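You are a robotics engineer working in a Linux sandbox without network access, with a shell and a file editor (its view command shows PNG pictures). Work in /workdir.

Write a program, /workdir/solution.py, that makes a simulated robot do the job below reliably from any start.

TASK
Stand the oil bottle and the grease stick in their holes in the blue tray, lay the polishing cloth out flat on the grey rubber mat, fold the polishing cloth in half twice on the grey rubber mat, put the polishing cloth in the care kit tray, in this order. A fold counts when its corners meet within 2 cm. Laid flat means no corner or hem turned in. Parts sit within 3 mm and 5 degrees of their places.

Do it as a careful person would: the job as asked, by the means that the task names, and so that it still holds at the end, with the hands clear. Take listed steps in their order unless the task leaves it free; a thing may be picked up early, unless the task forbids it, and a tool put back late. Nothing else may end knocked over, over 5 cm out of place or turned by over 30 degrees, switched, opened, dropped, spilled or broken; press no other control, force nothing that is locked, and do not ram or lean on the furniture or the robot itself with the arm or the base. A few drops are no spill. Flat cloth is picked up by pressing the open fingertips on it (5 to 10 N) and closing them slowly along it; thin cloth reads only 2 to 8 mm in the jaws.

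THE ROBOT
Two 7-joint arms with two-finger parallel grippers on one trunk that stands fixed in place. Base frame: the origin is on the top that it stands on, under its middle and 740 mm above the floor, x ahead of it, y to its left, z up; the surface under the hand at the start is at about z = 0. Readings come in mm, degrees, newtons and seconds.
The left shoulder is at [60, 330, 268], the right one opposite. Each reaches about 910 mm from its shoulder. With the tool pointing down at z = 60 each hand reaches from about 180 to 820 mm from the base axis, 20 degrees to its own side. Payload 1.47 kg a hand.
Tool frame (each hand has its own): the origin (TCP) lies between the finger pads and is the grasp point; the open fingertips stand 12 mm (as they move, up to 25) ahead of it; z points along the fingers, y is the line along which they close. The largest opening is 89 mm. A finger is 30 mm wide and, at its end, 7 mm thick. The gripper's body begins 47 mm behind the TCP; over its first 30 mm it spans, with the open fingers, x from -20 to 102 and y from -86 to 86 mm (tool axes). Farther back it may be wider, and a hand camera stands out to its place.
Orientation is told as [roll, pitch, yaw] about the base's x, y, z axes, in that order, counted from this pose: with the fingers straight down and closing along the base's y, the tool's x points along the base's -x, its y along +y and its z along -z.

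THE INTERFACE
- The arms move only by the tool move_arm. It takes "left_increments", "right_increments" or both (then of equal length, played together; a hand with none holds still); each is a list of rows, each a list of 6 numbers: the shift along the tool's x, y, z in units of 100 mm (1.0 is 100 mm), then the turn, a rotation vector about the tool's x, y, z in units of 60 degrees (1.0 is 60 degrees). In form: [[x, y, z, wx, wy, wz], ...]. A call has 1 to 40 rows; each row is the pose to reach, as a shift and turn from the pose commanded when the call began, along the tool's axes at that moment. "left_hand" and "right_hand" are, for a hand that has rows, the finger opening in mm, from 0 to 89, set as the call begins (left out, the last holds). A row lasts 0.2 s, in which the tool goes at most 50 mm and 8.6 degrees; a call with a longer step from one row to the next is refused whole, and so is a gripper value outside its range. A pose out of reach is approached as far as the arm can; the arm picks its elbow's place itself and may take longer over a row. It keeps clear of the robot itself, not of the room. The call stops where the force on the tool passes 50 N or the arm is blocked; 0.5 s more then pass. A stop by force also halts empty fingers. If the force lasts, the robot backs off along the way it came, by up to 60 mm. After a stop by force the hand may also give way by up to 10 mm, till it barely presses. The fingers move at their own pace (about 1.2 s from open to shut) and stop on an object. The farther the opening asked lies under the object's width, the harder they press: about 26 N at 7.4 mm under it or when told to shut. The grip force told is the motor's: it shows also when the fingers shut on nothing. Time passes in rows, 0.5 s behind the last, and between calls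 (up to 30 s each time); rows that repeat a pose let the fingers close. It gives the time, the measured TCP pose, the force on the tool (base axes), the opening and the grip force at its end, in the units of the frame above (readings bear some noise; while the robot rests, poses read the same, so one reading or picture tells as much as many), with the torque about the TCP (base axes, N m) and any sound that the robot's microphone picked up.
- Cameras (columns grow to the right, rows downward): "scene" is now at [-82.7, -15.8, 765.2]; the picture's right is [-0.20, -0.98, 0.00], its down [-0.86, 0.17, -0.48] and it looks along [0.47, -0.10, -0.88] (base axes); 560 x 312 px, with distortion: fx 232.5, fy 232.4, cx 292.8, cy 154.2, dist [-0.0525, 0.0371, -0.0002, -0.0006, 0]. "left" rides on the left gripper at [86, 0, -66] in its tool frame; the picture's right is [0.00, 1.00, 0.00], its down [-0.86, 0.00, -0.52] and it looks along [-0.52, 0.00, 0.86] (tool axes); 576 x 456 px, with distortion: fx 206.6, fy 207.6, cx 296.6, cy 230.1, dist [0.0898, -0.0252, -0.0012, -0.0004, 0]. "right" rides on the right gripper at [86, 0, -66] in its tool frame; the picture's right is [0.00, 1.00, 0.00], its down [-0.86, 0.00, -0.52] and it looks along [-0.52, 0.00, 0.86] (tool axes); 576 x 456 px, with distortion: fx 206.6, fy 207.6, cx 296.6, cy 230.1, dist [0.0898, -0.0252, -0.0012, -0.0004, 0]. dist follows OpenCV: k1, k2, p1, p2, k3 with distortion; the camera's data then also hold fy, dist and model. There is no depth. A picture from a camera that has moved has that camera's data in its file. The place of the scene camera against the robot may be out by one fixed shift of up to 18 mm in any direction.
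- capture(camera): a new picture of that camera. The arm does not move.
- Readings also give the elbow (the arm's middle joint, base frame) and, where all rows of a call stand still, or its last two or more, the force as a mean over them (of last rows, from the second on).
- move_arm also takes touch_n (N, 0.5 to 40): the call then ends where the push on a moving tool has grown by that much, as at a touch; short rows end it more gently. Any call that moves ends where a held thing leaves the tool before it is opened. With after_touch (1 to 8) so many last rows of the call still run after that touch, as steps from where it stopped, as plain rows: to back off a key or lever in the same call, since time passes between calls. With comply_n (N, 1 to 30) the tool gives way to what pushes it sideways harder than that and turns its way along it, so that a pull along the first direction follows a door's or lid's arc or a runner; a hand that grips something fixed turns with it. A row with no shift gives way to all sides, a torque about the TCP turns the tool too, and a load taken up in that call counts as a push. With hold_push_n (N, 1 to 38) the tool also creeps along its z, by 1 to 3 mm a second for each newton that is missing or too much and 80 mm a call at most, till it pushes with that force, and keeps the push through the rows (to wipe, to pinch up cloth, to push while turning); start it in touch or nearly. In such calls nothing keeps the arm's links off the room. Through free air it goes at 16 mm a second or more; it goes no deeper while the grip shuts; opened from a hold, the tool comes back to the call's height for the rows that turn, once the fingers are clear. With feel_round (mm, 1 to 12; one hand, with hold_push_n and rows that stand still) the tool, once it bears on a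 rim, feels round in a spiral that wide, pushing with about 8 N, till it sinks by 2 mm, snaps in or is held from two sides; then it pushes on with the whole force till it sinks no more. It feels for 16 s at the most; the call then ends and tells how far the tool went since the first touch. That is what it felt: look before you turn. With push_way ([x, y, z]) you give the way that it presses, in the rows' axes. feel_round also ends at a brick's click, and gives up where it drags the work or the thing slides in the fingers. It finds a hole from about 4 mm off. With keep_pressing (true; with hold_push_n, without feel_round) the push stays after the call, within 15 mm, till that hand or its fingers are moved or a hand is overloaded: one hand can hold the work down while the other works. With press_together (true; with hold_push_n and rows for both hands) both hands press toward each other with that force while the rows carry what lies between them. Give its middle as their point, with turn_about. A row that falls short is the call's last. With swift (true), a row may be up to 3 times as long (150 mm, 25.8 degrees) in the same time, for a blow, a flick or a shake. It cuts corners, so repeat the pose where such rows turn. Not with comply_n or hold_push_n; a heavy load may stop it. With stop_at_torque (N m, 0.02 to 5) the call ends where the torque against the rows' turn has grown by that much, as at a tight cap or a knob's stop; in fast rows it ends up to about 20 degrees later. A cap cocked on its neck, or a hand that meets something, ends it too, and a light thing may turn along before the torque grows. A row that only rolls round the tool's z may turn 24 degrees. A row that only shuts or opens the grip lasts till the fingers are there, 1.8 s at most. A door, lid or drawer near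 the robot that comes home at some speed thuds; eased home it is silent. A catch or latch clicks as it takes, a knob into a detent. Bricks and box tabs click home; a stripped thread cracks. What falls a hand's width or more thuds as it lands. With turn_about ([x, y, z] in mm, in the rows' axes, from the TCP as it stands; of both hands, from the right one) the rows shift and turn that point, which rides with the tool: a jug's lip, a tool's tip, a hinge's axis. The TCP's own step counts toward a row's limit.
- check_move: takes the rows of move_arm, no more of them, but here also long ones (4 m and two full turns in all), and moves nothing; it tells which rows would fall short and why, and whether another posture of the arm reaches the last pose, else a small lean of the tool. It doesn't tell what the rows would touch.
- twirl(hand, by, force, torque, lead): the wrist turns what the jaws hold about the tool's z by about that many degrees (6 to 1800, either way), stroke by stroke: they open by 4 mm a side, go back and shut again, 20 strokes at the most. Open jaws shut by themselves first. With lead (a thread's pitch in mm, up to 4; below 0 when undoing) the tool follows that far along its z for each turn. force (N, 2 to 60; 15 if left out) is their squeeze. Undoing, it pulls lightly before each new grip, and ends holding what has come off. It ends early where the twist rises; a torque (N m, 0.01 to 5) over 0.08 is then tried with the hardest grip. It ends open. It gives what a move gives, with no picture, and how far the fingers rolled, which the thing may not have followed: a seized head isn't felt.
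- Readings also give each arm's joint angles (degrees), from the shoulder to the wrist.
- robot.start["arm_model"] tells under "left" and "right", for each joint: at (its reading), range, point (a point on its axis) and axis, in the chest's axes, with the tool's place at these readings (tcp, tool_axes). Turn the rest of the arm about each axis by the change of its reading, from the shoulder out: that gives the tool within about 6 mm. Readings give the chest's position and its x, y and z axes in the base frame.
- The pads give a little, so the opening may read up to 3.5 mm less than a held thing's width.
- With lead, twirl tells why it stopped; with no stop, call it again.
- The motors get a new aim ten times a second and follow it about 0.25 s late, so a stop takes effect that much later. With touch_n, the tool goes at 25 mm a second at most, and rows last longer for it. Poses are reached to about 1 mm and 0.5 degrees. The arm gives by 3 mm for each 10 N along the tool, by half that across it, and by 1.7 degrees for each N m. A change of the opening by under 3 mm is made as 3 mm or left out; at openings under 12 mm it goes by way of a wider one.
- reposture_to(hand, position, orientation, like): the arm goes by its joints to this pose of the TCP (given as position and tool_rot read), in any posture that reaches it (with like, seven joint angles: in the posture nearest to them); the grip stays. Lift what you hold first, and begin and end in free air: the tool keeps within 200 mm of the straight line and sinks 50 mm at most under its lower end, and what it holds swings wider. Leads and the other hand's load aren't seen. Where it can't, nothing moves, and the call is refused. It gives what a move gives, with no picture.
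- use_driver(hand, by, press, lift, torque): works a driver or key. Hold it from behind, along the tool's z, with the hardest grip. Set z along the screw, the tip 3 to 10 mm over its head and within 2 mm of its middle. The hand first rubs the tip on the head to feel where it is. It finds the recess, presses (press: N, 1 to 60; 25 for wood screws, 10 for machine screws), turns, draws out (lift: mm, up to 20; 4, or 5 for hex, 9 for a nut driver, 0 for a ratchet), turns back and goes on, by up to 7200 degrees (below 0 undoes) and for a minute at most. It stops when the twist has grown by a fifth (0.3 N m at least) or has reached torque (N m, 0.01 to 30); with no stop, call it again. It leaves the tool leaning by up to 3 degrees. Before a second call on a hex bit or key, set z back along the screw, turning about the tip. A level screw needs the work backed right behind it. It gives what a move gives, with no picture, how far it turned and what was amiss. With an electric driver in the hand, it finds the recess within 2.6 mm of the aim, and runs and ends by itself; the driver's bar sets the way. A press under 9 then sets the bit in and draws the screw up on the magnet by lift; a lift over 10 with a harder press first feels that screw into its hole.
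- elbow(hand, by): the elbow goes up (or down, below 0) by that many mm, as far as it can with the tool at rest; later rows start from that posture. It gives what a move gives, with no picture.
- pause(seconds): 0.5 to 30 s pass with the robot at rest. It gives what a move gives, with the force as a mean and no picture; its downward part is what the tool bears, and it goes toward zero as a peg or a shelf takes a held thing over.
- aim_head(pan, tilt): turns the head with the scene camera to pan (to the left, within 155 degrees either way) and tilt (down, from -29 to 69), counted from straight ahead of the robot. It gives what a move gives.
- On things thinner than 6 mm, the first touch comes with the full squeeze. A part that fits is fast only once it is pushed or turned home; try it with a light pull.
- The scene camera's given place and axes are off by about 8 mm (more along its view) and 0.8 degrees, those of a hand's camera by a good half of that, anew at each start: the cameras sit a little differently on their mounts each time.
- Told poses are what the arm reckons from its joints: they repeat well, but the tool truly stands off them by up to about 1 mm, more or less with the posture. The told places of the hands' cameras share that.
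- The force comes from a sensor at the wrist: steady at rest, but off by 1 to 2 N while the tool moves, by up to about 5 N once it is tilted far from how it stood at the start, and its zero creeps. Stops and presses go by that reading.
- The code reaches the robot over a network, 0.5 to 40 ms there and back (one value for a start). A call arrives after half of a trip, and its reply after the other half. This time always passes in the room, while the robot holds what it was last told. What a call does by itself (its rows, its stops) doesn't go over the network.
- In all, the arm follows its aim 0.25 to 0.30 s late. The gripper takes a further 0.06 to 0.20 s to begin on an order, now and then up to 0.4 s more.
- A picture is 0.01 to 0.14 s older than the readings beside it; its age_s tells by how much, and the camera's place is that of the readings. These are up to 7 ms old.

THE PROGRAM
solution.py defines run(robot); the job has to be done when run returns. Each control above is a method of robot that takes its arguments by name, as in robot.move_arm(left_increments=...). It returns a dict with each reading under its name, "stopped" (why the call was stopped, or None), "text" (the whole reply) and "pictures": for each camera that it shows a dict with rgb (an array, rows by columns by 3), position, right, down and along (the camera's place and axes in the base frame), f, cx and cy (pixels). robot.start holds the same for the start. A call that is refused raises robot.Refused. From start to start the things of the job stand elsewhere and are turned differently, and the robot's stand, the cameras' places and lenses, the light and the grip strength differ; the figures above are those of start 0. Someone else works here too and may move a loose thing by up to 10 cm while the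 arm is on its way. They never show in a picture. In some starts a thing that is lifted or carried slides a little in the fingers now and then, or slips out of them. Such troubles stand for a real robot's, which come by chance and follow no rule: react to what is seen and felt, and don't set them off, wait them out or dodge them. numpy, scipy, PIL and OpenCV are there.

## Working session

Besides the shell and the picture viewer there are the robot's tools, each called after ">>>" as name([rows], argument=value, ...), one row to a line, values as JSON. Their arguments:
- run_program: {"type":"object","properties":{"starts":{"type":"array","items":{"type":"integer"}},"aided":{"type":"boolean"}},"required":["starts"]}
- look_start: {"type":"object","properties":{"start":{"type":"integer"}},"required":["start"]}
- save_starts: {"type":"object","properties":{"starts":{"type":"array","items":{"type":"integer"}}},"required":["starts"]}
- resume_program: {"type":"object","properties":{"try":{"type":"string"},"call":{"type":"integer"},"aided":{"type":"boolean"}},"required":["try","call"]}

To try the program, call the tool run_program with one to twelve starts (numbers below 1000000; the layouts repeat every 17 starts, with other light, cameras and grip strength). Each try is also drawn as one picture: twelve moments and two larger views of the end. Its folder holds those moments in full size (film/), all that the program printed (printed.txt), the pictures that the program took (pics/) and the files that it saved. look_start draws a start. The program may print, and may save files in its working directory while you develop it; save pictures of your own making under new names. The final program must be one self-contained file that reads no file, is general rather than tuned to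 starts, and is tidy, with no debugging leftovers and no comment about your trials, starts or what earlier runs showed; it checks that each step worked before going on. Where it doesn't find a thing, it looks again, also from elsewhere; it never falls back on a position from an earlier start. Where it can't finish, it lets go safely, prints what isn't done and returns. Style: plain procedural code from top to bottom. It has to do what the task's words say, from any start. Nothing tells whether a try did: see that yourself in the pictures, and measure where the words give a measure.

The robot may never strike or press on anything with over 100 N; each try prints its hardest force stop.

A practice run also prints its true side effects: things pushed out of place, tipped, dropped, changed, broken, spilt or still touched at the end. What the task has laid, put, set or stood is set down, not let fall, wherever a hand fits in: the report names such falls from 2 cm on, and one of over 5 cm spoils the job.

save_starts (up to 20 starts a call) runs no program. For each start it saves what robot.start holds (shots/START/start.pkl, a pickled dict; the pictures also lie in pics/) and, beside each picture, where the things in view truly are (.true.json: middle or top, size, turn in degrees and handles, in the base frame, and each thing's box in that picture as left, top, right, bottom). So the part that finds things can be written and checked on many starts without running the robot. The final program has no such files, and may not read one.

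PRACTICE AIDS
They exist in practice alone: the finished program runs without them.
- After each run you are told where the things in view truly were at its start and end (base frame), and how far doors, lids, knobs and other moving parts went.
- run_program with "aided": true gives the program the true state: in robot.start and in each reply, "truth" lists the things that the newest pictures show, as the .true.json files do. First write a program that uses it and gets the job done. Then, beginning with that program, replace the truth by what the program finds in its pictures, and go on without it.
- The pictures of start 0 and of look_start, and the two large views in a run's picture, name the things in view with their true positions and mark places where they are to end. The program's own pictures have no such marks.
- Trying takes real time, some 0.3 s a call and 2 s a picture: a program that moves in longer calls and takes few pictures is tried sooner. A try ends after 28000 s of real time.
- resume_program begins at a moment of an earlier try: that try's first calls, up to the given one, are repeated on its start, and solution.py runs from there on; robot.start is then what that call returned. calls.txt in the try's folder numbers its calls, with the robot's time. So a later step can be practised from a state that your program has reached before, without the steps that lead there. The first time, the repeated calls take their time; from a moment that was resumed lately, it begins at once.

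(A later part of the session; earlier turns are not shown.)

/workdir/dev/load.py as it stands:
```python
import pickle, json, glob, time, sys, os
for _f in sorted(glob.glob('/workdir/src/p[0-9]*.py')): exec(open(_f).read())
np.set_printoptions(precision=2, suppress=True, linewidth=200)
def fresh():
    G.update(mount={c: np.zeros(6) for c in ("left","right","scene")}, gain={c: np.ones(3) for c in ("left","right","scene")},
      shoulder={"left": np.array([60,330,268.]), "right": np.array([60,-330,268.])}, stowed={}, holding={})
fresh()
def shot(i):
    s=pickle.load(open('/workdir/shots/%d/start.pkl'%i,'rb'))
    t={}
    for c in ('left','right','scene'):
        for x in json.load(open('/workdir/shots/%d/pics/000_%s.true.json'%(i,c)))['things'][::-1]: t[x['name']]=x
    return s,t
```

```bash
cd /workdir; d=runs/088_start122; cat dev/tv2.py | head -30; python3 dev/tv2.py 4 260 300 $d/v031* $d/v051* $d/v057* $d/v059* $d/v062* $d/v063* $d/v066* $d/v069*; sed -n 221,356p $d/log.txt | grep -v "^>>\|PIC" | cut -c1-260 | tail -75
```

```text
# tv2.py cols half cell files... -> tmp/a.png top views about the true cloth centre (x up, y left)
exec(open('/workdir/dev/load.py').read())
def view(f,half,cell,mid=None,z=4):
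    d=pickle.load(open(f,'rb')); G.update(d['G']); pic=prepared(d['pic'],d['cam'])
    t=[x for x in d['truth'] or [] if x['name']=='polishing cloth']
    t=t[0] if t else d['all'].get('polishing cloth')
    if mid is None: mid=t['centre'][:2] if t and half>150 else d['reading'][d['cam']+'_position'][:2] if t else G['cloth']
    ground=grid(mid,half,cell); rc=project(pic,at(ground,z))
    im=np.stack([map_coordinates(pic['rgb'][...,k],rc,order=1) for k in (2,1,0)],-1).clip(0,255).astype(np.uint8).copy()
    for k,c in enumerate(t['own_corners'] if t else []):
        cv2.circle(im,tuple(np.int32(np.round((np.array(c[:2])-ground[0,0])/cell))[::-1].tolist()),4,[(0,0,255),(255,0,0),(255,0,255),(0,0,0)][k],1,cv2.LINE_AA)
    im=im[::-1,::-1].copy()
    lab=f.split('/')[-2].replace('_start',':')+' '+os.path.basename(f)[1:6]+' '+os.path.basename(f)[7:-4].replace('look_at_cloth-','')[:14]
    cv2.putText(im,lab,(3,12),0,0.4,(0,0,0),3);cv2.putText(im,lab,(3,12),0,0.4,(255,255,255),1)
    return im
def sheet(ims,cols):
    while len(ims)%cols: ims.append(np.zeros_like(ims[0]))
    cv2.imwrite('/workdir/tmp/a.png',np.vstack([np.hstack(ims[k:k+cols]) for k in range(0,len(ims),cols)]))
if __name__=='__main__' and len(sys.argv)>4:
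    sheet([view(f,float(sys.argv[2]),float(sys.argv[3])) for f in sys.argv[4:]],int(sys.argv[1]))
  383.5 move_arm<close_on | r [286.   62.5  31.1] [  5   0 -35] F[ 1 -2  4] g4.0/8  C [[359,190,4],[312,49,22],[403,74,4],[389,377,12]] top 52 open 0.34
  384.5 move_arm<take_up | r [284.8  62.1  41.1] [  5   0 -35] F[0 0 0] g3.2/6  C [[359,191,4],[311,52,30],[403,74,6],[389,377,12]] top 51 open 0.34
  386.9 move_arm<carry_hem | l [330.7 345.6 347.6] [  0   0 156] F[0 0 0] g2.4/28 | r [288.2  78.5 349. ] [  0   0 -35] F[0 0 0] g3.2/6  C [[339,304,132],[316,68,335],[360,112,137],[376,377,307]] top 340 open 0.24
  389.7 move_arm<carry_hem | l [400.4 135.3 364.7] [  0   0 165] F[0 0 0] g2.4/28 | r [ 400.2 -135.   364.6] [  0   0 -26] F[0 0 0] g3.2/5  C [[413,97,149],[429,-139,350],[466,-82,146],[440,174,325]] top 357 open 0.24
  392.6 move_arm<carry_hem | l [399.7 181.3 364.5] [  0   0 165] F[ 0 -2  0] g2.4/28 | r [ 399.5 -181.2  364.5] [  0   0 -26] F[0 3 0] g3.2/6 stopped in row 12 (right hand): the force on the tool changed by as much as was asked; the C [[358,71,180],[428,-185,3
  399.2 move_arm<carry_hem | l [142.7  97.   53.4] [  -2    0 -155] F[ 2 -1  0] g2.4/28 | r [ 367.8 -178.2   55.2] [ 0  0 14] F[-1  2  0] g3.2/6  C [[301,101,6],[389,-160,39],[424,46,9],[151,154,20]] top 46 open 0.48
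  401.0 move_arm<release | l [142.2  97.2  53.8] [  -2    0 -155] F[0 0 0] g49.6/0  C [[301,101,5],[389,-160,39],[424,48,10],[146,157,8]] top 45 open 0.52
  402.2 move_arm<travel | l [141.6  97.7 149.5] [  -2    0 -155] F[0 0 0] g49.6/0  
  404.6 move_arm<travel | l [409.3  79.9 265.4] [   0    0 -155] F[0 0 0] g88.8/0  
  408.1 move_arm<travel | l [409.3  39.1 112. ] [  0   0 -61] F[0 0 0] g54.1/0  
  410.2 move_arm<close_on | l [414.4  38.6  33.4] [ -1   0 -61] F[0 0 0] g54.1/0  C [[301,101,5],[389,-160,39],[424,48,10],[146,157,8]] top 45 open 0.52
  412.0 move_arm<press_on | l [414.7  38.2  25.9] [ -1   0 -61] F[-1  1  9] g54.4/2  C [[301,101,5],[389,-160,39],[424,47,10],[146,157,8]] top 45 open 0.52
  413.0 move_arm<close_on | l [408.7  34.5  28.3] [ -2   0 -61] F[-2  3 10] g36.5/1  C [[301,101,5],[389,-160,39],[421,45,9],[146,157,8]] top 45 open 0.52
  414.5 move_arm<close_on | l [403.3  31.2  28.9] [ -2   0 -61] F[0 1 7] g24.8/0  C [[301,101,5],[389,-160,39],[413,33,19],[146,157,8]] top 45 open 0.51
  415.5 move_arm<close_on | l [399.6  29.1  28.9] [ -3   0 -61] F[ 1  3 10] g12.5/1  C [[301,101,5],[389,-160,39],[397,21,17],[146,157,8]] top 45 open 0.51
  416.5 move_arm<close_on | l [395.8  26.4  29. ] [ -4   0 -61] F[2 1 7] g2.9/8  C [[301,101,5],[389,-160,39],[398,19,18],[146,157,8]] top 45 open 0.50
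  417.5 move_arm<take_up | l [392.7  27.1  38.3] [ -4   0 -61] F[0 0 0] g1.9/6  C [[301,101,5],[389,-160,39],[395,20,27],[146,157,8]] top 45 open 0.50
  420.2 move_arm<carry_hem | l [282.3  38.3 348.7] [  0   0 -63] F[0 0 0] g1.9/6 | r [ 259.  -166.5  348.1] [ 0  0 14] F[0 0 0] g3.2/6  C [[226,-215,17],[284,-151,328],[286,32,338],[338,63,42]] top 338 open 0.18
  422.4 move_arm<carry_hem | l [400.7 101.9 364.7] [  0   0 -56] F[0 0 0] g1.9/6 | r [ 401.2 -103.9  364.5] [ 0  0 20] F[0 0 0] g3.2/6  C [[365,-166,35],[424,-86,345],[405,96,354],[412,148,53]] top 354 open 0.18
  423.9 move_arm<carry_hem | l [400.  114.7 364.8] [  0   0 -56] F[ 0 -1  0] g1.9/6 | r [ 400.8 -116.5  364.9] [ 0  0 18] F[0 1 0] g3.2/6 stopped in row 5 (left hand): the force on the tool changed by as much as was asked; the c C [[390,-158,33],[424,-99,345],
  429.4 move_arm<carry_hem | l [137.2 105.2  54.2] [  0   4 -82] F[ 0 -1  0] g1.9/6 | r [ 212.1 -104.8   54.5] [ 0  0 38] F[0 1 0] g3.2/5  C [[484,-53,1],[225,-82,32],[138,100,43],[390,231,4]] top 45 open 0.79
  431.2 move_arm<release | r [ 212.1 -104.8   54.4] [ 0  0 38] F[0 0 0] g50.4/0  C [[484,-53,1],[230,-83,8],[139,100,43],[390,231,4]] top 43 open 0.81
  432.4 move_arm<travel | r [ 211.9 -105.3  150.4] [ 0  0 38] F[0 0 0] g50.4/0  
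  438.2 move_arm<travel | r [357.9  70.7 264. ] [   0    0 -155] F[0 0 0] g88.8/0  
  442.7 move_arm<travel | r [384.3 220.8 112.3] [  0   0 -25] F[0 0 0] g54.1/0  
  444.8 move_arm<close_on | r [386.2 219.2  32.8] [ -1   0 -25] F[0 0 0] g54.1/0  C [[484,-53,1],[230,-83,8],[139,100,43],[390,231,4]] top 43 open 0.81
  446.6 move_arm<press_on | r [386.5 219.9  26.5] [ -1   0 -25] F[-1 -4  9] g54.7/3  C [[484,-53,1],[230,-83,8],[139,100,43],[390,231,4]] top 43 open 0.81
  447.6 move_arm<press_on | r [386.8 220.4  26.5] [ -1   0 -25] F[-1 -3  8] g54.7/3  C [[484,-53,1],[230,-83,8],[139,100,43],[390,231,4]] top 43 open 0.81
  448.6 move_arm<close_on | r [384.2 214.9  29. ] [ -1   0 -25] F[1 2 6] g38.4/2  C [[484,-53,1],[230,-83,7],[139,100,43],[390,231,4]] top 43 open 0.81
  450.1 move_arm<close_on | r [381.4 209.7  29.9] [ -2   0 -25] F[1 1 9] g23.7/1  C [[484,-53,1],[230,-82,7],[139,100,43],[384,218,4]] top 43 open 0.81
  451.1 move_arm<close_on | r [379.8 206.2  29.8] [ -3   0 -25] F[2 3 9] g14.1/1  C [[484,-53,1],[230,-82,6],[139,100,43],[380,210,4]] top 43 open 0.80
  452.6 move_arm<close_on | r [377.6 201.6  29.5] [ -4   0 -25] F[2 4 8] g3.2/3  C [[484,-53,1],[230,-82,6],[139,100,43],[376,201,7]] top 43 open 0.80
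  453.6 move_arm<take_up | r [375.6 197.4  36.1] [ -5   0 -25] F[0 0 0] g2.9/4  C [[484,-53,1],[230,-82,6],[139,100,43],[374,196,14]] top 43 open 0.80
  456.2 move_arm<carry_hem | l [189.1   8.6 348.7] [  0   0 -82] F[0 0 0] g1.9/6 | r [400.5  87.8 348.5] [  0   0 -25] F[0 0 0] g2.9/3  C [[461,133,60],[203,-25,10],[190,2,338],[400,88,326]] top 338 open 0.20
  460.4 move_arm<carry_hem | l [399.7 113.1 364.1] [  0   0 168] F[0 0 0] g1.9/6 | r [ 399.6 -112.2  365.7] [   0    0 -135] F[0 0 0] g2.9/4  C [[375,-173,41],[371,136,26],[392,114,354],[399,-114,344]] top 356 open 0.17
  462.8 move_arm<carry_hem | l [400.  145.8 364.7] [  0   0 168] F[ 0 -2  0] g1.9/6 | r [ 399.8 -144.5  365.5] [   0    0 -135] F[0 2 0] g2.9/4 stopped in row 9 (left hand): the force on the tool changed by as much as was asked; the c C [[390,-163,32],[357,135
  463.6 move_arm<carry_hem | l [399.6 136.3 364.3] [  0   0 168] F[0 0 0] g1.9/5 | r [ 400.2 -134.4  364.9] [   0    0 -135] F[0 0 0] g2.9/4  C [[370,-161,32],[370,145,25],[392,138,354],[399,-136,343]] top 355 open 0.15
  468.0 move_arm<square_hands | l [398.6 130.4 365.6] [  0   0 -46] F[  0 -11   0] g2.9/8 | r [ 399.5 -129.7  365.4] [   0    0 -135] F[ 0 11  0] g4.5/7  C [[393,-140,31],[359,105,27],[404,124,356],[399,-132,343]] top 356 open 0.07
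  469.2 move_arm<carry_hem | l [400.2 130.2 364.9] [  0   0 -46] F[  0 -11   0] g2.9/8 | r [ 399.8 -129.7  365. ] [   0    0 -134] F[ 0 11  0] g4.0/7  C [[393,-141,30],[356,111,27],[406,124,355],[399,-132,343]] top 355 open 0.07
  470.3 move_arm<carry_hem | l [401.  137.9 363.9] [  0   0 -46] F[0 0 0] g1.9/6 | r [ 400.5 -137.6  364.8] [   0    0 -135] F[0 0 0] g1.6/0 stopped in row 3 (right hand): the force on the tool changed by as much as was asked; the  C [[462,-3,13],[349,63,42],[
  473.9 move_arm<carry_hem | l [135.5 333.  340. ] [-32  25 -52] F[0 0 0] g1.9/6 | r [121.5  68.2 342. ] [   0    0 -135] F[0 0 0] g0.0/23  C [[314,220,4],[141,279,26],[134,326,329],[142,306,64]] top 338 open 0.18
!! lay_flat raised the right hand lost its hold
!! shake_out raised the right hand lost its hold
!! flatten raised the right hand lost its hold
Trouble: the right hand lost its hold
  474.7 move_arm<to_height | l [135.4 332.8 329.8] [-32  25 -52] F[0 0 1] g1.9/6  C [[314,220,5],[141,280,21],[134,326,319],[142,312,58]] top 328 open 0.18
     TEXT ["left hand out of reach, approached as far as the arm can: row 1 (row 1: the arm would meet the robot's body; short by 31.0 mm and 0.0 degrees)"] [27.5, -49.4, -20.4, 138.8, -0.9, 126.5, 153.9] [-7.8, -46.5, 58.9, 110.0, 38.4, 97.1, 1.3]
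  476.8 move_arm<to_height | l [135.4 333.  319.1] [-32  25 -52] F[0 1 0] g1.9/6  C [[312,220,4],[138,305,4],[134,327,308],[147,327,42]] top 317 open 0.18
     TEXT ["left hand out of reach, approached as far as the arm can: row 3 (row 3: the arm would meet the robot's body; short by 4.0 mm and 0.0 degrees)"] [-16.1, -46.2, 8.6, 140.7, 1.1, 124.9, 123.0] [-7.8, -46.5, 58.9, 110.0, 38.4, 97.1, 1.3]
  477.5 move_arm<to_height | l [135.4 333.  319.2] [-32  25 -52] F[0 1 0] g1.9/6  C [[312,220,4],[138,305,4],[134,327,309],[147,327,42]] top 318 open 0.18
     TEXT ["left hand out of reach, approached as far as the arm can: row 1 (row 1: the arm would meet the robot's body; short by 5.0 mm and 0.0 degrees)"] [-16.1, -46.2, 8.6, 140.6, 1.1, 124.9, 123.0] [-7.8, -46.5, 58.9, 110.0, 38.4, 97.1, 1.3]
  478.3 move_arm<to_height | l [135.4 333.  319.2] [-32  25 -52] F[0 0 0] g1.9/6  C [[312,220,4],[138,305,4],[134,327,309],[147,327,42]] top 318 open 0.18
     TEXT ["left hand out of reach, approached as far as the arm can: row 1 (row 1: the arm would meet the robot's body; short by 5.0 mm and 0.0 degrees)"] [-16.1, -46.2, 8.6, 140.6, 1.1, 124.9, 123.0] [-7.8, -46.5, 58.9, 110.0, 38.4, 97.1, 1.3]
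  479.1 move_arm<to_height | l [135.4 333.  319.2] [-32  25 -52] F[0 1 0] g1.9/6  C [[312,220,4],[138,305,4],[134,327,309],[147,327,42]] top 318 open 0.18
     TEXT ["left hand out of reach, approached as far as the arm can: row 1 (row 1: the arm would meet the robot's body; short by 5.0 mm and 0.0 degrees)"] [-16.1, -46.2, 8.6, 140.6, 1.1, 124.9, 123.0] [-7.8, -46.5, 58.9, 110.0, 38.4, 97.1, 1.3]
  479.9 move_arm<to_height | l [135.4 333.  319.2] [-32  25 -52] F[0 1 1] g1.9/6  C [[312,220,4],[138,305,4],[134,327,309],[147,327,42]] top 318 open 0.18
     TEXT ["left hand out of reach, approached as far as the arm can: row 1 (row 1: the arm would meet the robot's body; short by 5.0 mm and 0.0 degrees)"] [-16.1, -46.2, 8.6, 140.6, 1.1, 124.9, 123.0] [-7.8, -46.5, 58.9, 110.0, 38.4, 97.1, 1.3]
  480.7 move_arm<to_height | l [135.4 333.  319.2] [-32  25 -52] F[0 1 0] g1.9/6  C [[312,220,4],[138,305,4],[134,327,309],[147,327,42]] top 318 open 0.18
     TEXT ["left hand out of reach, approached as far as the arm can: row 1 (row 1: the arm would meet the robot's body; short by 5.0 mm and 0.0 degrees)"] [-16.1, -46.2, 8.6, 140.6, 1.1, 124.9, 123.0] [-7.8, -46.5, 58.9, 110.0, 38.4, 97.1, 1.3]
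  481.5 move_arm<to_height | l [135.4 333.  319.2] [-32  25 -52] F[0 0 0] g1.9/6  C [[312,220,4],[138,305,4],[134,327,309],[147,327,42]] top 318 open 0.18
     TEXT ["left hand out of reach, approached as far as the arm can: row 1 (row 1: the arm would meet the robot's body; short by 5.0 mm and 0.0 degrees)"] [-16.1, -46.2, 8.6, 140.6, 1.1, 124.9, 123.0] [-7.8, -46.5, 58.9, 110.0, 38.4, 97.1, 1.3]
  482.3 move_arm<to_height | l [135.4 333.  319.2] [-32  25 -52] F[0 0 0] g1.9/6  C [[312,220,4],[138,305,4],[134,327,309],[147,327,42]] top 318 open 0.18
     TEXT ["left hand out of reach, approached as far as the arm can: row 1 (row 1: the arm would meet the robot's body; short by 5.0 mm and 0.0 degrees)"] [-16.1, -46.2, 8.6, 140.6, 1.1, 124.9, 123.0] [-7.8, -46.5, 58.9, 110.0, 38.4, 97.1, 1.3]
  483.1 move_arm<to_height | l [135.4 333.  319.2] [-32  25 -52] F[0 0 0] g1.9/6  C [[312,220,4],[138,305,4],[134,327,309],[147,327,42]] top 318 open 0.18
     TEXT ["left hand out of reach, approached as far as the arm can: row 1 (row 1: the arm would meet the robot's body; short by 5.0 mm and 0.0 degrees)"] [-16.1, -46.2, 8.6, 140.6, 1.1, 124.9, 123.0] [-7.8, -46.5, 58.9, 110.0, 38.4, 97.1, 1.3]
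  483.9 move_arm<to_height | l [135.4 333.  319.2] [-32  25 -52] F[0 1 1] g1.9/6  C [[312,220,4],[138,305,4],[134,327,309],[147,327,42]] top 318 open 0.18
     TEXT ["left hand out of reach, approached as far as the arm can: row 1 (row 1: the arm would meet the robot's body; short by 5.0 mm and 0.0 degrees)"] [-16.1, -46.2, 8.6, 140.6, 1.1, 124.9, 123.0] [-7.8, -46.5, 58.9, 110.0, 38.4, 97.1, 1.3]
  484.7 move_arm<to_height | l [135.4 333.  319.2] [-32  25 -52] F[0 0 0] g1.9/6  C [[312,220,4],[138,305,4],[134,327,309],[147,327,42]] top 318 open 0.18
     TEXT ["left hand out of reach, approached as far as the arm can: row 1 (row 1: the arm would meet the robot's body; short by 5.0 mm and 0.0 degrees)"] [-16.1, -46.2, 8.6, 140.6, 1.1, 124.9, 123.0] [-7.8, -46.5, 58.9, 110.0, 38.4, 97.1, 1.3]
  485.5 move_arm<to_height | l [135.4 333.  319.2] [-32  25 -52] F[0 0 0] g1.9/5  C [[312,220,4],[138,305,4],[134,327,309],[147,327,42]] top 318 open 0.18
     TEXT ["left hand out of reach, approached as far as the arm can: row 1 (row 1: the arm would meet the robot's body; short by 5.0 mm and 0.0 degrees)"] [-16.1, -46.2, 8.6, 140.6, 1.1, 124.9, 123.0] [-7.8, -46.5, 58.9, 110.0, 38.4, 97.1, 1.3]
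While letting go: a move kept being stopped
  489.8 move_arm<travel | l [404.5 490.5 299.3] [  0   0 -35] F[0 0 0] g88.3/0 | r [ 403.9 -491.2  298.2] [  0   0 154] F[0 0 0] g88.8/0  
  494.9 move_arm<travel | l [287.2 247.7 345.4] [  0  -2 160] F[0 0 0] g88.3/0  
#c <>
```

View /workdir/tmp/a.png

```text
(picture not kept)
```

```bash
cd /workdir; d=runs/088_start122; python3 dev/tv2.py 4 240 1.5 $d/v031* $d/v051* $d/v057* $d/v059* $d/v062* $d/v063* $d/v066* $d/v069*; for s in runs/087_start*; do echo == $s; grep "^# \(FOLD2\|STROKED\|DRAWN\|STOWED\|pinched\|WIPE\|wipe\)\|#c LAG" $s/log.txt | sed 's/ C \[\[.*//' | cut -c1-130; done
```

```text
== runs/087_start100
# FOLD2 r42 ( -5  -0 z 4) (  0  -0 z 5) (  4   1 z 7) ( -3  -1 z 9) max 10 t385
# WIPED [7. 0.] ( -5  -0 z 4) (  0  -0 z 5) (  4   1 z 7) (  1  -1 z 9) max 10 t434
# pinched g12.7 ( -7   1 z 4) (  2  -0 z 5) (  6  -0 z 6) (  3  -1 z 8) max 13 t454
# DRAWN shallow ( -4   2 z 5) (  1  -1 z 6) (  3  -0 z12) (-15   4 z10) max 18 t463
# STOWED t497
== runs/087_start101
# FOLD2 r42 ( -3  -6 z 4) ( -2   4 z 8) (  4   3 z 9) ( -4  -9 z14) max 15 t421
# WIPED [8. 9.] ( -3  -6 z 4) ( -1   4 z 6) (  5   3 z 7) (  2  -1 z10) max 12 t472
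# pinched g12.9 ( -7  -5 z 4) (  0   3 z 6) (  6   1 z 7) (  5  -3 z10) max 15 t493
# DRAWN deep (-10  -1 z 5) (  2  -0 z 8) (  8   1 z10) (  6  -2 z12) max 19 t502
# STOWED t512
== runs/087_start102
== runs/087_start103
== runs/087_start104
# FOLD2 r42 ( -4   1 z 4) (  2  -4 z 4) (  2   2 z 5) (  0  -5 z 8) max 8 t594
# WIPED [2. 3.] ( -4   1 z 4) (  2  -4 z 4) (  2   2 z 5) (  0  -3 z 8) max 8 t644
# pinched g7.2 ( -4   1 z 4) (  2  -4 z 4) (  2   2 z 5) (  2  -2 z 7) max 8 t666
# DRAWN shallow (  0   1 z 5) (  0  -3 z 7) ( -1   1 z 7) (  0  -3 z 9) max 6 t675
# STOWED t686
== runs/087_start106
== runs/087_start107
# FOLD2 r42 ( -7  -4 z 4) (  3  -6 z 4) (  4  10 z 4) (-14   4 z 7) max 20 t869
# WIPED [18.  2.] (-10  -4 z 4) (  0  -6 z 4) (  9  10 z 4) (  6   5 z 9) max 24 t919
# pinched g4.8 (-10  -4 z 4) (  0  -6 z 4) ( 10  10 z 4) (  4   6 z 9) max 24 t940
# DRAWN deep (-13  -6 z 5) ( -0  -7 z 5) ( 14  13 z 5) (  9   8 z 9) max 33 t950
# STOWED t961
== runs/087_start108
== runs/087_start109
== runs/087_start110
# FOLD2 r35 ( -5  -3 z 4) (  4  -3 z 4) (  2   5 z11) ( -5  -5 z13) max 13 t745
# WIPED [9. 6.] ( -7  -3 z 4) (  4  -3 z 4) (  2   6 z12) (  0  -3 z13) max 15 t788
# pinched g6.3 ( -8  -3 z 5) (  5  -3 z 4) (  4   5 z11) (  2  -2 z12) max 16 t824
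# DRAWN shallow (-12  -1 z 6) (  6  -3 z 5) (  5   4 z11) (-12   3 z10) max 19 t833
# STOWED t867
== runs/087_start111
# FOLD2 r35 ( -8   2 z 4) (  3   2 z 4) (  5  -4 z 5) (  0   0 z11) max 14 t423
# WIPED [5. 0.] ( -9   2 z 4) (  3   2 z 4) (  5  -4 z 5) (  3  -1 z10) max 15 t466
# pinched g9.7 (-10   2 z 4) (  3   1 z 4) (  6  -4 z 5) (  4  -2 z11) max 17 t495
# DRAWN deep ( -7  -0 z 5) (  3   1 z 6) (  4  -1 z 7) (  5  -1 z11) max 13 t505
# STOWED t515
== runs/087_start112
```

View /workdir/tmp/a.png

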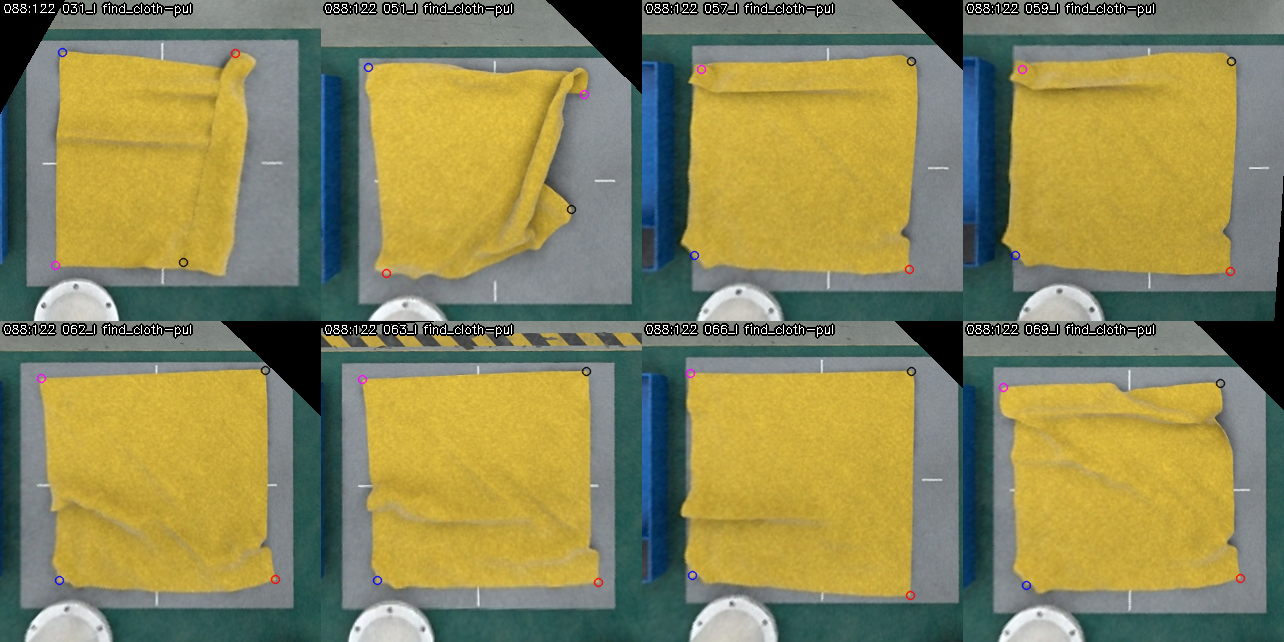

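```bash
cd /workdir; for s in runs/088_start*; do echo == $s; grep "^# \(FOLD1\|FOLD2\|STROKED\|DRAWN\|STOWED\|pinched\|FLAT sides\)\|#c LAG\|#c gap" $s/log.txt | sed 's/ C \[\[.*//' | cut -c1-130; done
```

```text
== runs/088_start120
# FLAT sides [326. 335. 331. 337.] z [7. 6. 9. 4.] t575
# FOLD1 T-B (  3 out -11) zB 4 zT 8 | T-B (  3 out   6) zB 9 zT14 t614
# FOLD2 r42 ( -9  -2 z 4) (  3  -3 z 4) (  5   5 z11) (-13  -1 z14) max 19 t664
#c LAG[15,11]~[18,6]
# STROKED [[0.0, 9.0]] ( -9  -2 z 4) (  3  -3 z 4) (  5   5 z10) (-16   6 z16) max 24 t682
#c LAG[16,0]~[21,0]
# pinched g13.0 ( -9  -2 z 4) (  3  -3 z 4) (  6   5 z 9) (-14   4 z16) max 22 t717
#c gap12.2
# DRAWN ( -2  -3 z 5) (  9  -7 z 5) ( -7  10 z 7) (-20   8 z17) max 35 t726
#c LAG[28,0]~[31,4]
# STROKED [[-25.0, -33.0]] ( -1  -6 z 5) ( -0 -11 z21) (  1  16 z34) (  0  17 z59) max 59 t742
#c LAG[4,0]~[7,0]
# STROKED [[-1.0, -1.0]] ( -0  -8 z 5) (  0 -12 z21) (  0  20 z33) ( -0  25 z37) max 46 t751
#c LAG[0,1]~[5,0]
# STOWED ( -0  -8 z 5) (  0 -12 z21) (  0  20 z33) ( -0  25 z37) max 46 t752
== runs/088_start121
# FLAT sides [335. 335. 334. 334.] z [ 4. 14.  4.  5.] t295
# FOLD1 T-B ( -0 out  -4) zB 4 zT 7 | T-B (  5 out  -1) zB 4 zT 4 t336
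# FOLD2 r42 ( -7  -3 z 4) (  2  -1 z 8) (  4   5 z10) ( -7 -12 z11) max 20 t384
#c LAG[12,16]~[11,17]
# STROKED [[0.0, 14.0]] ( -6  -4 z 4) (  3  -2 z 7) (  4   7 z 9) (-10   1 z11) max 16 t402
#c LAG[13,0]~[14,6]
# pinched g9.4 (-10  -3 z 4) (  4  -3 z 8) (  5   6 z 9) (-10  -0 z11) max 18 t438
#c gap4.7
# DRAWN ( -3  -2 z 6) (  2  -2 z11) (  2   4 z13) (-10  -3 z14) max 13 t448
#c LAG[10,6]~[11,7]
# STROKED [[-1.0, -1.0]] ( -3  -2 z 6) (  1  -2 z10) (  2   4 z12) ( -9  -3 z13) max 13 t461
#c LAG[9,5]~[11,7]
# STOWED ( -3  -2 z 6) (  1  -2 z10) (  2   4 z12) ( -9  -3 z13) max 13 t462
== runs/088_start122
== runs/088_start123
# FLAT sides [332. 335. 332. 332.] z [ 4. 16.  4. 12.] t422
# FOLD1 T-B ( -3 out  -4) zB 5 zT14 | T-B (  3 out   1) zB 4 zT12 t466
# FOLD2 r35 ( -9   9 z 8) (  1   1 z14) (  7  -9 z12) ( -5 -10 z22) max 24 t515
#c LAG[12,14]~[12,18]
# STROKED [[-1.0, 12.0]] ( -8   7 z 7) (  3   1 z11) (  6  -7 z10) ( -8   1 z20) max 20 t549
#c LAG[12,0]~[15,6]
# pinched g8.1 (-11   7 z 7) (  2   1 z10) (  8  -7 z 9) ( -3  -2 z20) max 24 t586
#c gap5.1
# DRAWN ( -6   6 z10) (  0   0 z14) (  6  -7 z14) (-13  -4 z23) max 21 t596
#c LAG[13,5]~[19,11]
# STROKED [[-18.0, -21.0]] ( -1   8 z 8) (  0   4 z 9) (  0 -13 z16) ( -4  -1 z25) max 23 t613
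#c LAG[1,0]~[5,10]
# STROKED [[-1.0, -1.0]] ( -1   8 z10) (  1   3 z10) (  1 -11 z 7) ( -3  -3 z25) max 20 t622
#c LAG[1,2]~[4,11]
# STOWED ( -1   8 z10) (  1   3 z10) (  1 -11 z 7) ( -3  -3 z25) max 20 t623
== runs/088_start124
# FLAT sides [330. 337. 338. 337.] z [4. 4. 6. 4.] t382
# FOLD1 T-B (  1 out  -3) zB 4 zT 5 | T-B (  5 out  -2) zB 6 zT 6 t429
# FOLD2 r42 ( -5  -4 z 4) (  2   2 z 4) (  4   3 z 7) ( -7  -4 z10) max 13 t478
#c LAG[12,9]~[11,7]
# STROKED [[-0.0, 7.0]] ( -5  -4 z 4) (  2   2 z 4) (  4   3 z 7) ( -9   2 z 9) max 13 t496
#c LAG[9,0]~[13,1]
# pinched g6.0 ( -9  -3 z 4) (  3   1 z 4) (  5   2 z 7) ( -8   1 z 9) max 15 t531
#c gap4.4
# DRAWN ( -5  -2 z 5) (  2   1 z 7) (  3   1 z 9) (-18  -1 z10) max 21 t541
#c LAG[19,0]~[21,2]
# STROKED [[-24.0, -24.0]] (  0  -2 z 5) ( -0   0 z 7) ( -0   2 z 9) ( -7   1 z26) max 22 t556
#c LAG[2,2]~[7,1]
# STROKED [[-1.0, -1.0]] (  0  -1 z 5) ( -0  -0 z 7) (  0   1 z 8) ( -3   4 z15) max 11 t565
#c LAG[0,0]~[3,0]
# STOWED (  0  -1 z 5) ( -0  -0 z 7) (  0   1 z 8) ( -3   4 z15) max 11 t566
== runs/088_start125
# FLAT sides [336. 334. 335. 338.] z [ 4.  6.  4. 10.] t461
# FOLD1 T-B (  5 out  -1) zB 9 zT 9 | T-B ( -0 out  -4) zB 7 zT13 t507
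# FOLD2 r35 ( -7   2 z 4) (  3   2 z 4) (  4  -3 z14) ( -2   1 z12) max 16 t554
#c LAG[10,0]~[6,1]
# pinched g12.9 ( -8   2 z 4) (  3   1 z 4) (  5  -3 z13) (  1   0 z12) max 17 t616
#c gap12.5
# DRAWN ( -4   2 z 5) (  3   2 z 6) (  1  -4 z15) (-12   3 z15) max 17 t626
#c LAG[17,0]~[14,0]
# STROKED [[-17.0, -20.0]] ( -0   3 z 5) (  0   3 z 6) (  0  -6 z17) ( -0   3 z16) max 15 t643
#c LAG[4,0]~[2,0]
# STROKED [[-1.0, -1.0]] ( -0   2 z 5) (  0   1 z 6) (  0  -3 z 8) ( -1   1 z18) max 13 t651
#c LAG[6,0]~[2,1]
# STOWED ( -0   2 z 5) (  0   1 z 6) (  0  -3 z 8) ( -1   1 z18) max 13 t652
== runs/088_start126
# FLAT sides [334. 334. 332. 339.] z [8. 4. 7. 4.] t594
# FOLD1 T-B (  7 out  -5) zB 4 zT 4 | T-B (  7 out   3) zB10 zT14 t637
# FOLD2 r35 (-10   3 z 4) (  2  -1 z 4) (  9  -1 z 5) ( -9   1 z10) max 19 t685
#c LAG[19,0]~[18,2]
# pinched g8.3 (-12   3 z 4) (  2  -2 z 4) ( 10  -2 z 4) ( -9   0 z 8) max 23 t749
#c gap3.8
# DRAWN ( -8   4 z 5) (  2  -2 z 5) (  6  -2 z 8) (-15   2 z11) max 21 t759
#c LAG[20,0]~[21,3]
# STROKED [[-21.0, -29.0]] (  1   6 z 5) (  1  -7 z 5) ( -3   1 z12) ( -2   6 z30) max 29 t778
#c LAG[29,3]~[6,0]
# STROKED [[-1.0, -1.0]] (  2   6 z 5) (  1  -7 z 5) ( -3   1 z10) ( -5   8 z27) max 28 t787
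#c LAG[22,3]~[8,0]
# STOWED (  2   6 z 5) (  1  -7 z 5) ( -3   1 z10) ( -5   8 z27) max 28 t788
== runs/088_start127
# FLAT sides [331. 336. 335. 333.] z [4. 4. 4. 4.] t337
# FOLD1 T-B (  4 out  -6) zB 4 zT 5 | T-B (  3 out   3) zB 8 zT10 t384
# FOLD2 r35 ( -7  -4 z 4) (  2   1 z 4) (  4   4 z 5) ( -5  -8 z 9) max 16 t439
#c LAG[11,14]~[9,12]
# STROKED [[-0.0, 12.0]] ( -5  -6 z 4) (  4  -2 z 4) (  2   9 z 4) ( -8   3 z 9) max 17 t473
#c LAG[14,0]~[12,6]
# pinched g12.8 ( -7  -6 z 4) (  4  -2 z 4) (  3   9 z 4) ( -4   2 z 7) max 18 t509
#c gap12.4
# DRAWN ( -4  -4 z 6) (  2  -3 z12) (  2   7 z14) (-18   8 z13) max 23 t519
#c LAG[23,0]~[21,1]
# STROKED [[-17.0, -22.0]] (  1  -7 z 5) ( -2  -1 z12) (  1   8 z16) ( -4   7 z34) max 32 t534
#c LAG[1,3]~[6,2]
# STROKED [[-1.0, -1.0]] (  1  -9 z 5) ( -2  -1 z 6) (  1  10 z 7) (  1  11 z26) max 29 t542
#c LAG[1,4]~[2,0]
# STOWED (  1  -9 z 5) ( -2  -1 z 6) (  1  10 z 7) (  1  11 z26) max 29 t543
== runs/088_start128
# FLAT sides [333. 331. 338. 326.] z [4. 9. 4. 9.] t438
# FOLD1 T-B (  1 out   9) zB 4 zT 5 | T-B (  3 out  -3) zB11 zT17 t482
# FOLD2 r42 (-10   1 z 4) (  5   3 z 4) (  5  -3 z 7) (  4 -20 z11) max 26 t530
#c LAG[2,24]~[1,23]
# STROKED [[0.0, 22.0]] ( -7  -8 z 4) (  4   4 z 4) (  2   4 z 6) (  4  -9 z11) max 16 t550
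#c LAG[5,0]~[0,13]
# FLAT sides [330. 333. 331. 336.] z [ 4. 10.  4.  9.] t939
# FOLD1 T-B (  4 out   6) zB 4 zT 8 | T-B (  5 out  -9) zB 4 zT11 t985
# FOLD2 r42 ( -6  -1 z 4) (  2   3 z 5) (  4  -3 z 7) ( -1  -1 z16) max 13 t1033
#c LAG[10,9]~[5,4]
# STROKED [[0.0, 7.0]] ( -6  -2 z 4) (  2   2 z 5) (  4  -1 z 6) ( -4   2 z13) max 11 t1053
#c LAG[5,0]~[8,0]
# pinched g12.2 ( -8  -1 z 4) (  3   2 z 5) (  6  -2 z 5) (  5   2 z11) max 15 t1090
#c gap11.9
# DRAWN ( -9   0 z 5) (  4   1 z 6) (  5  -2 z 6) (  5   2 z13) max 16 t1100
#c LAG[2,0]~[1,0]
# STROKED [[-1.0, -1.0]] (-10  -0 z 5) (  4   1 z 6) (  6  -1 z 7) (  5   1 z12) max 16 t1113
#c LAG[0,0]~[1,1]
# STOWED (-10  -0 z 5) (  4   1 z 6) (  6  -1 z 7) (  5   1 z12) max 16 t1115
== runs/088_start129
# FLAT sides [330. 330. 330. 330.] z [ 8.  4.  4. 13.] t745
# FOLD1 T-B (  4 out   1) zB 4 zT10 | T-B (  4 out  -3) zB 7 zT 6 t792
# FOLD2 r35 ( -5   1 z 4) (  2   0 z 4) (  2  -1 z 6) (  2  -2 z17) max 15 t840
#c LAG[8,5]~[0,3]
# pinched g12.6 ( -8   0 z 5) (  4   0 z 4) (  5  -1 z 5) (  7  -1 z15) max 18 t895
#c gap12.6
# DRAWN ( -3   1 z 6) (  2   1 z 7) (  1  -2 z 9) (-10   5 z18) max 17 t905
#c LAG[14,0]~[12,0]
# STROKED [[-16.0, -18.0]] ( -1   4 z 5) (  0   2 z 5) (  1  -6 z10) (  0   7 z19) max 16 t919
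#c LAG[5,0]~[1,0]
# STROKED [[-1.0, -1.0]] ( -1   3 z 5) (  1   1 z 5) (  1  -4 z 7) (  1   5 z15) max 13 t928
#c LAG[2,0]~[1,0]
# STOWED ( -1   3 z 5) (  1   1 z 5) (  1  -4 z 7) (  1   5 z15) max 13 t929
== runs/088_start130
# FLAT sides [332. 337. 331. 336.] z [9. 4. 6. 4.] t453
# FOLD1 T-B ( 10 out -13) zB 4 zT 9 | T-B ( 18 out  14) zB15 zT30 t499
# FOLD2 r42 (  7 -32 z 4) ( -2   8 z 4) ( -6  24 z 4) (-23  20 z 8) max 60 t544
#c LAG[19,4]~[31,4]
# FLAT sides [331. 324. 336. 337.] z [ 6.  4. 16.  5.] t815
# FOLD1 T-B (  2 out   2) zB 4 zT 6 | T-B (  4 out  -3) zB15 zT18 t856
# FOLD2 r42 ( -9   3 z 4) (  3  -1 z 4) (  5  -1 z 5) ( -5  -0 z11) max 15 t906
#c LAG[9,3]~[10,3]
# pinched g12.7 ( -9   3 z 4) (  4  -1 z 4) (  6  -2 z 6) ( -2  -1 z13) max 16 t953
#c gap12.5
# DRAWN ( -8   3 z 5) (  3  -1 z 5) (  4  -2 z 7) (-12   1 z13) max 18 t962
#c LAG[14,0]~[17,2]
# STROKED [[-15.0, -16.0]] ( -1   2 z 5) ( -0  -0 z 5) (  1  -2 z 6) ( -2   0 z25) max 20 t985
#c LAG[2,0]~[4,2]
# STROKED [[-1.0, -1.0]] ( -2   2 z 5) (  0   0 z 5) (  1  -2 z 7) (  2  -1 z27) max 23 t993
#c LAG[0,0]~[0,3]
# STOWED ( -2   2 z 5) (  0   0 z 5) (  1  -2 z 7) (  2  -1 z27) max 23 t994
== runs/088_start131
# FLAT sides [335. 330. 334. 332.] z [ 4. 10.  4.  4.] t400
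# FOLD1 T-B (  2 out   1) zB 4 zT 5 | T-B (  2 out  -3) zB 5 zT 6 t441
# FOLD2 r35 ( -5  -7 z 4) (  1  11 z 4) (  5  -3 z 6) ( -4  -1 z 8) max 19 t490
#c LAG[10,10]~[9,12]
# STROKED [[0.0, 8.0]] ( -5  -8 z 4) (  1  10 z 4) (  4  -1 z 6) ( -7   5 z 8) max 19 t521
#c LAG[8,2]~[11,5]
# pinched g11.5 ( -6  -8 z 4) (  2  10 z 4) (  5  -2 z 6) ( -5   4 z 9) max 20 t558
#c gap11.2
# DRAWN ( -4  -8 z 5) ( 10   9 z 5) ( -7  -1 z 8) (-15   5 z 8) max 26 t568
#c LAG[26,0]~[25,5]
# STROKED [[-21.0, -22.0]] (  0 -12 z 5) (  0  12 z12) ( -0  -0 z22) ( -2   7 z20) max 25 t584
#c LAG[4,0]~[3,5]
# STROKED [[-1.0, -1.0]] (  0 -13 z 5) (  0  13 z10) ( -1   0 z18) ( -1   7 z19) max 26 t592
#c LAG[2,1]~[2,6]
# STOWED (  0 -13 z 5) (  0  13 z10) ( -1   0 z18) ( -1   7 z19) max 26 t593
```

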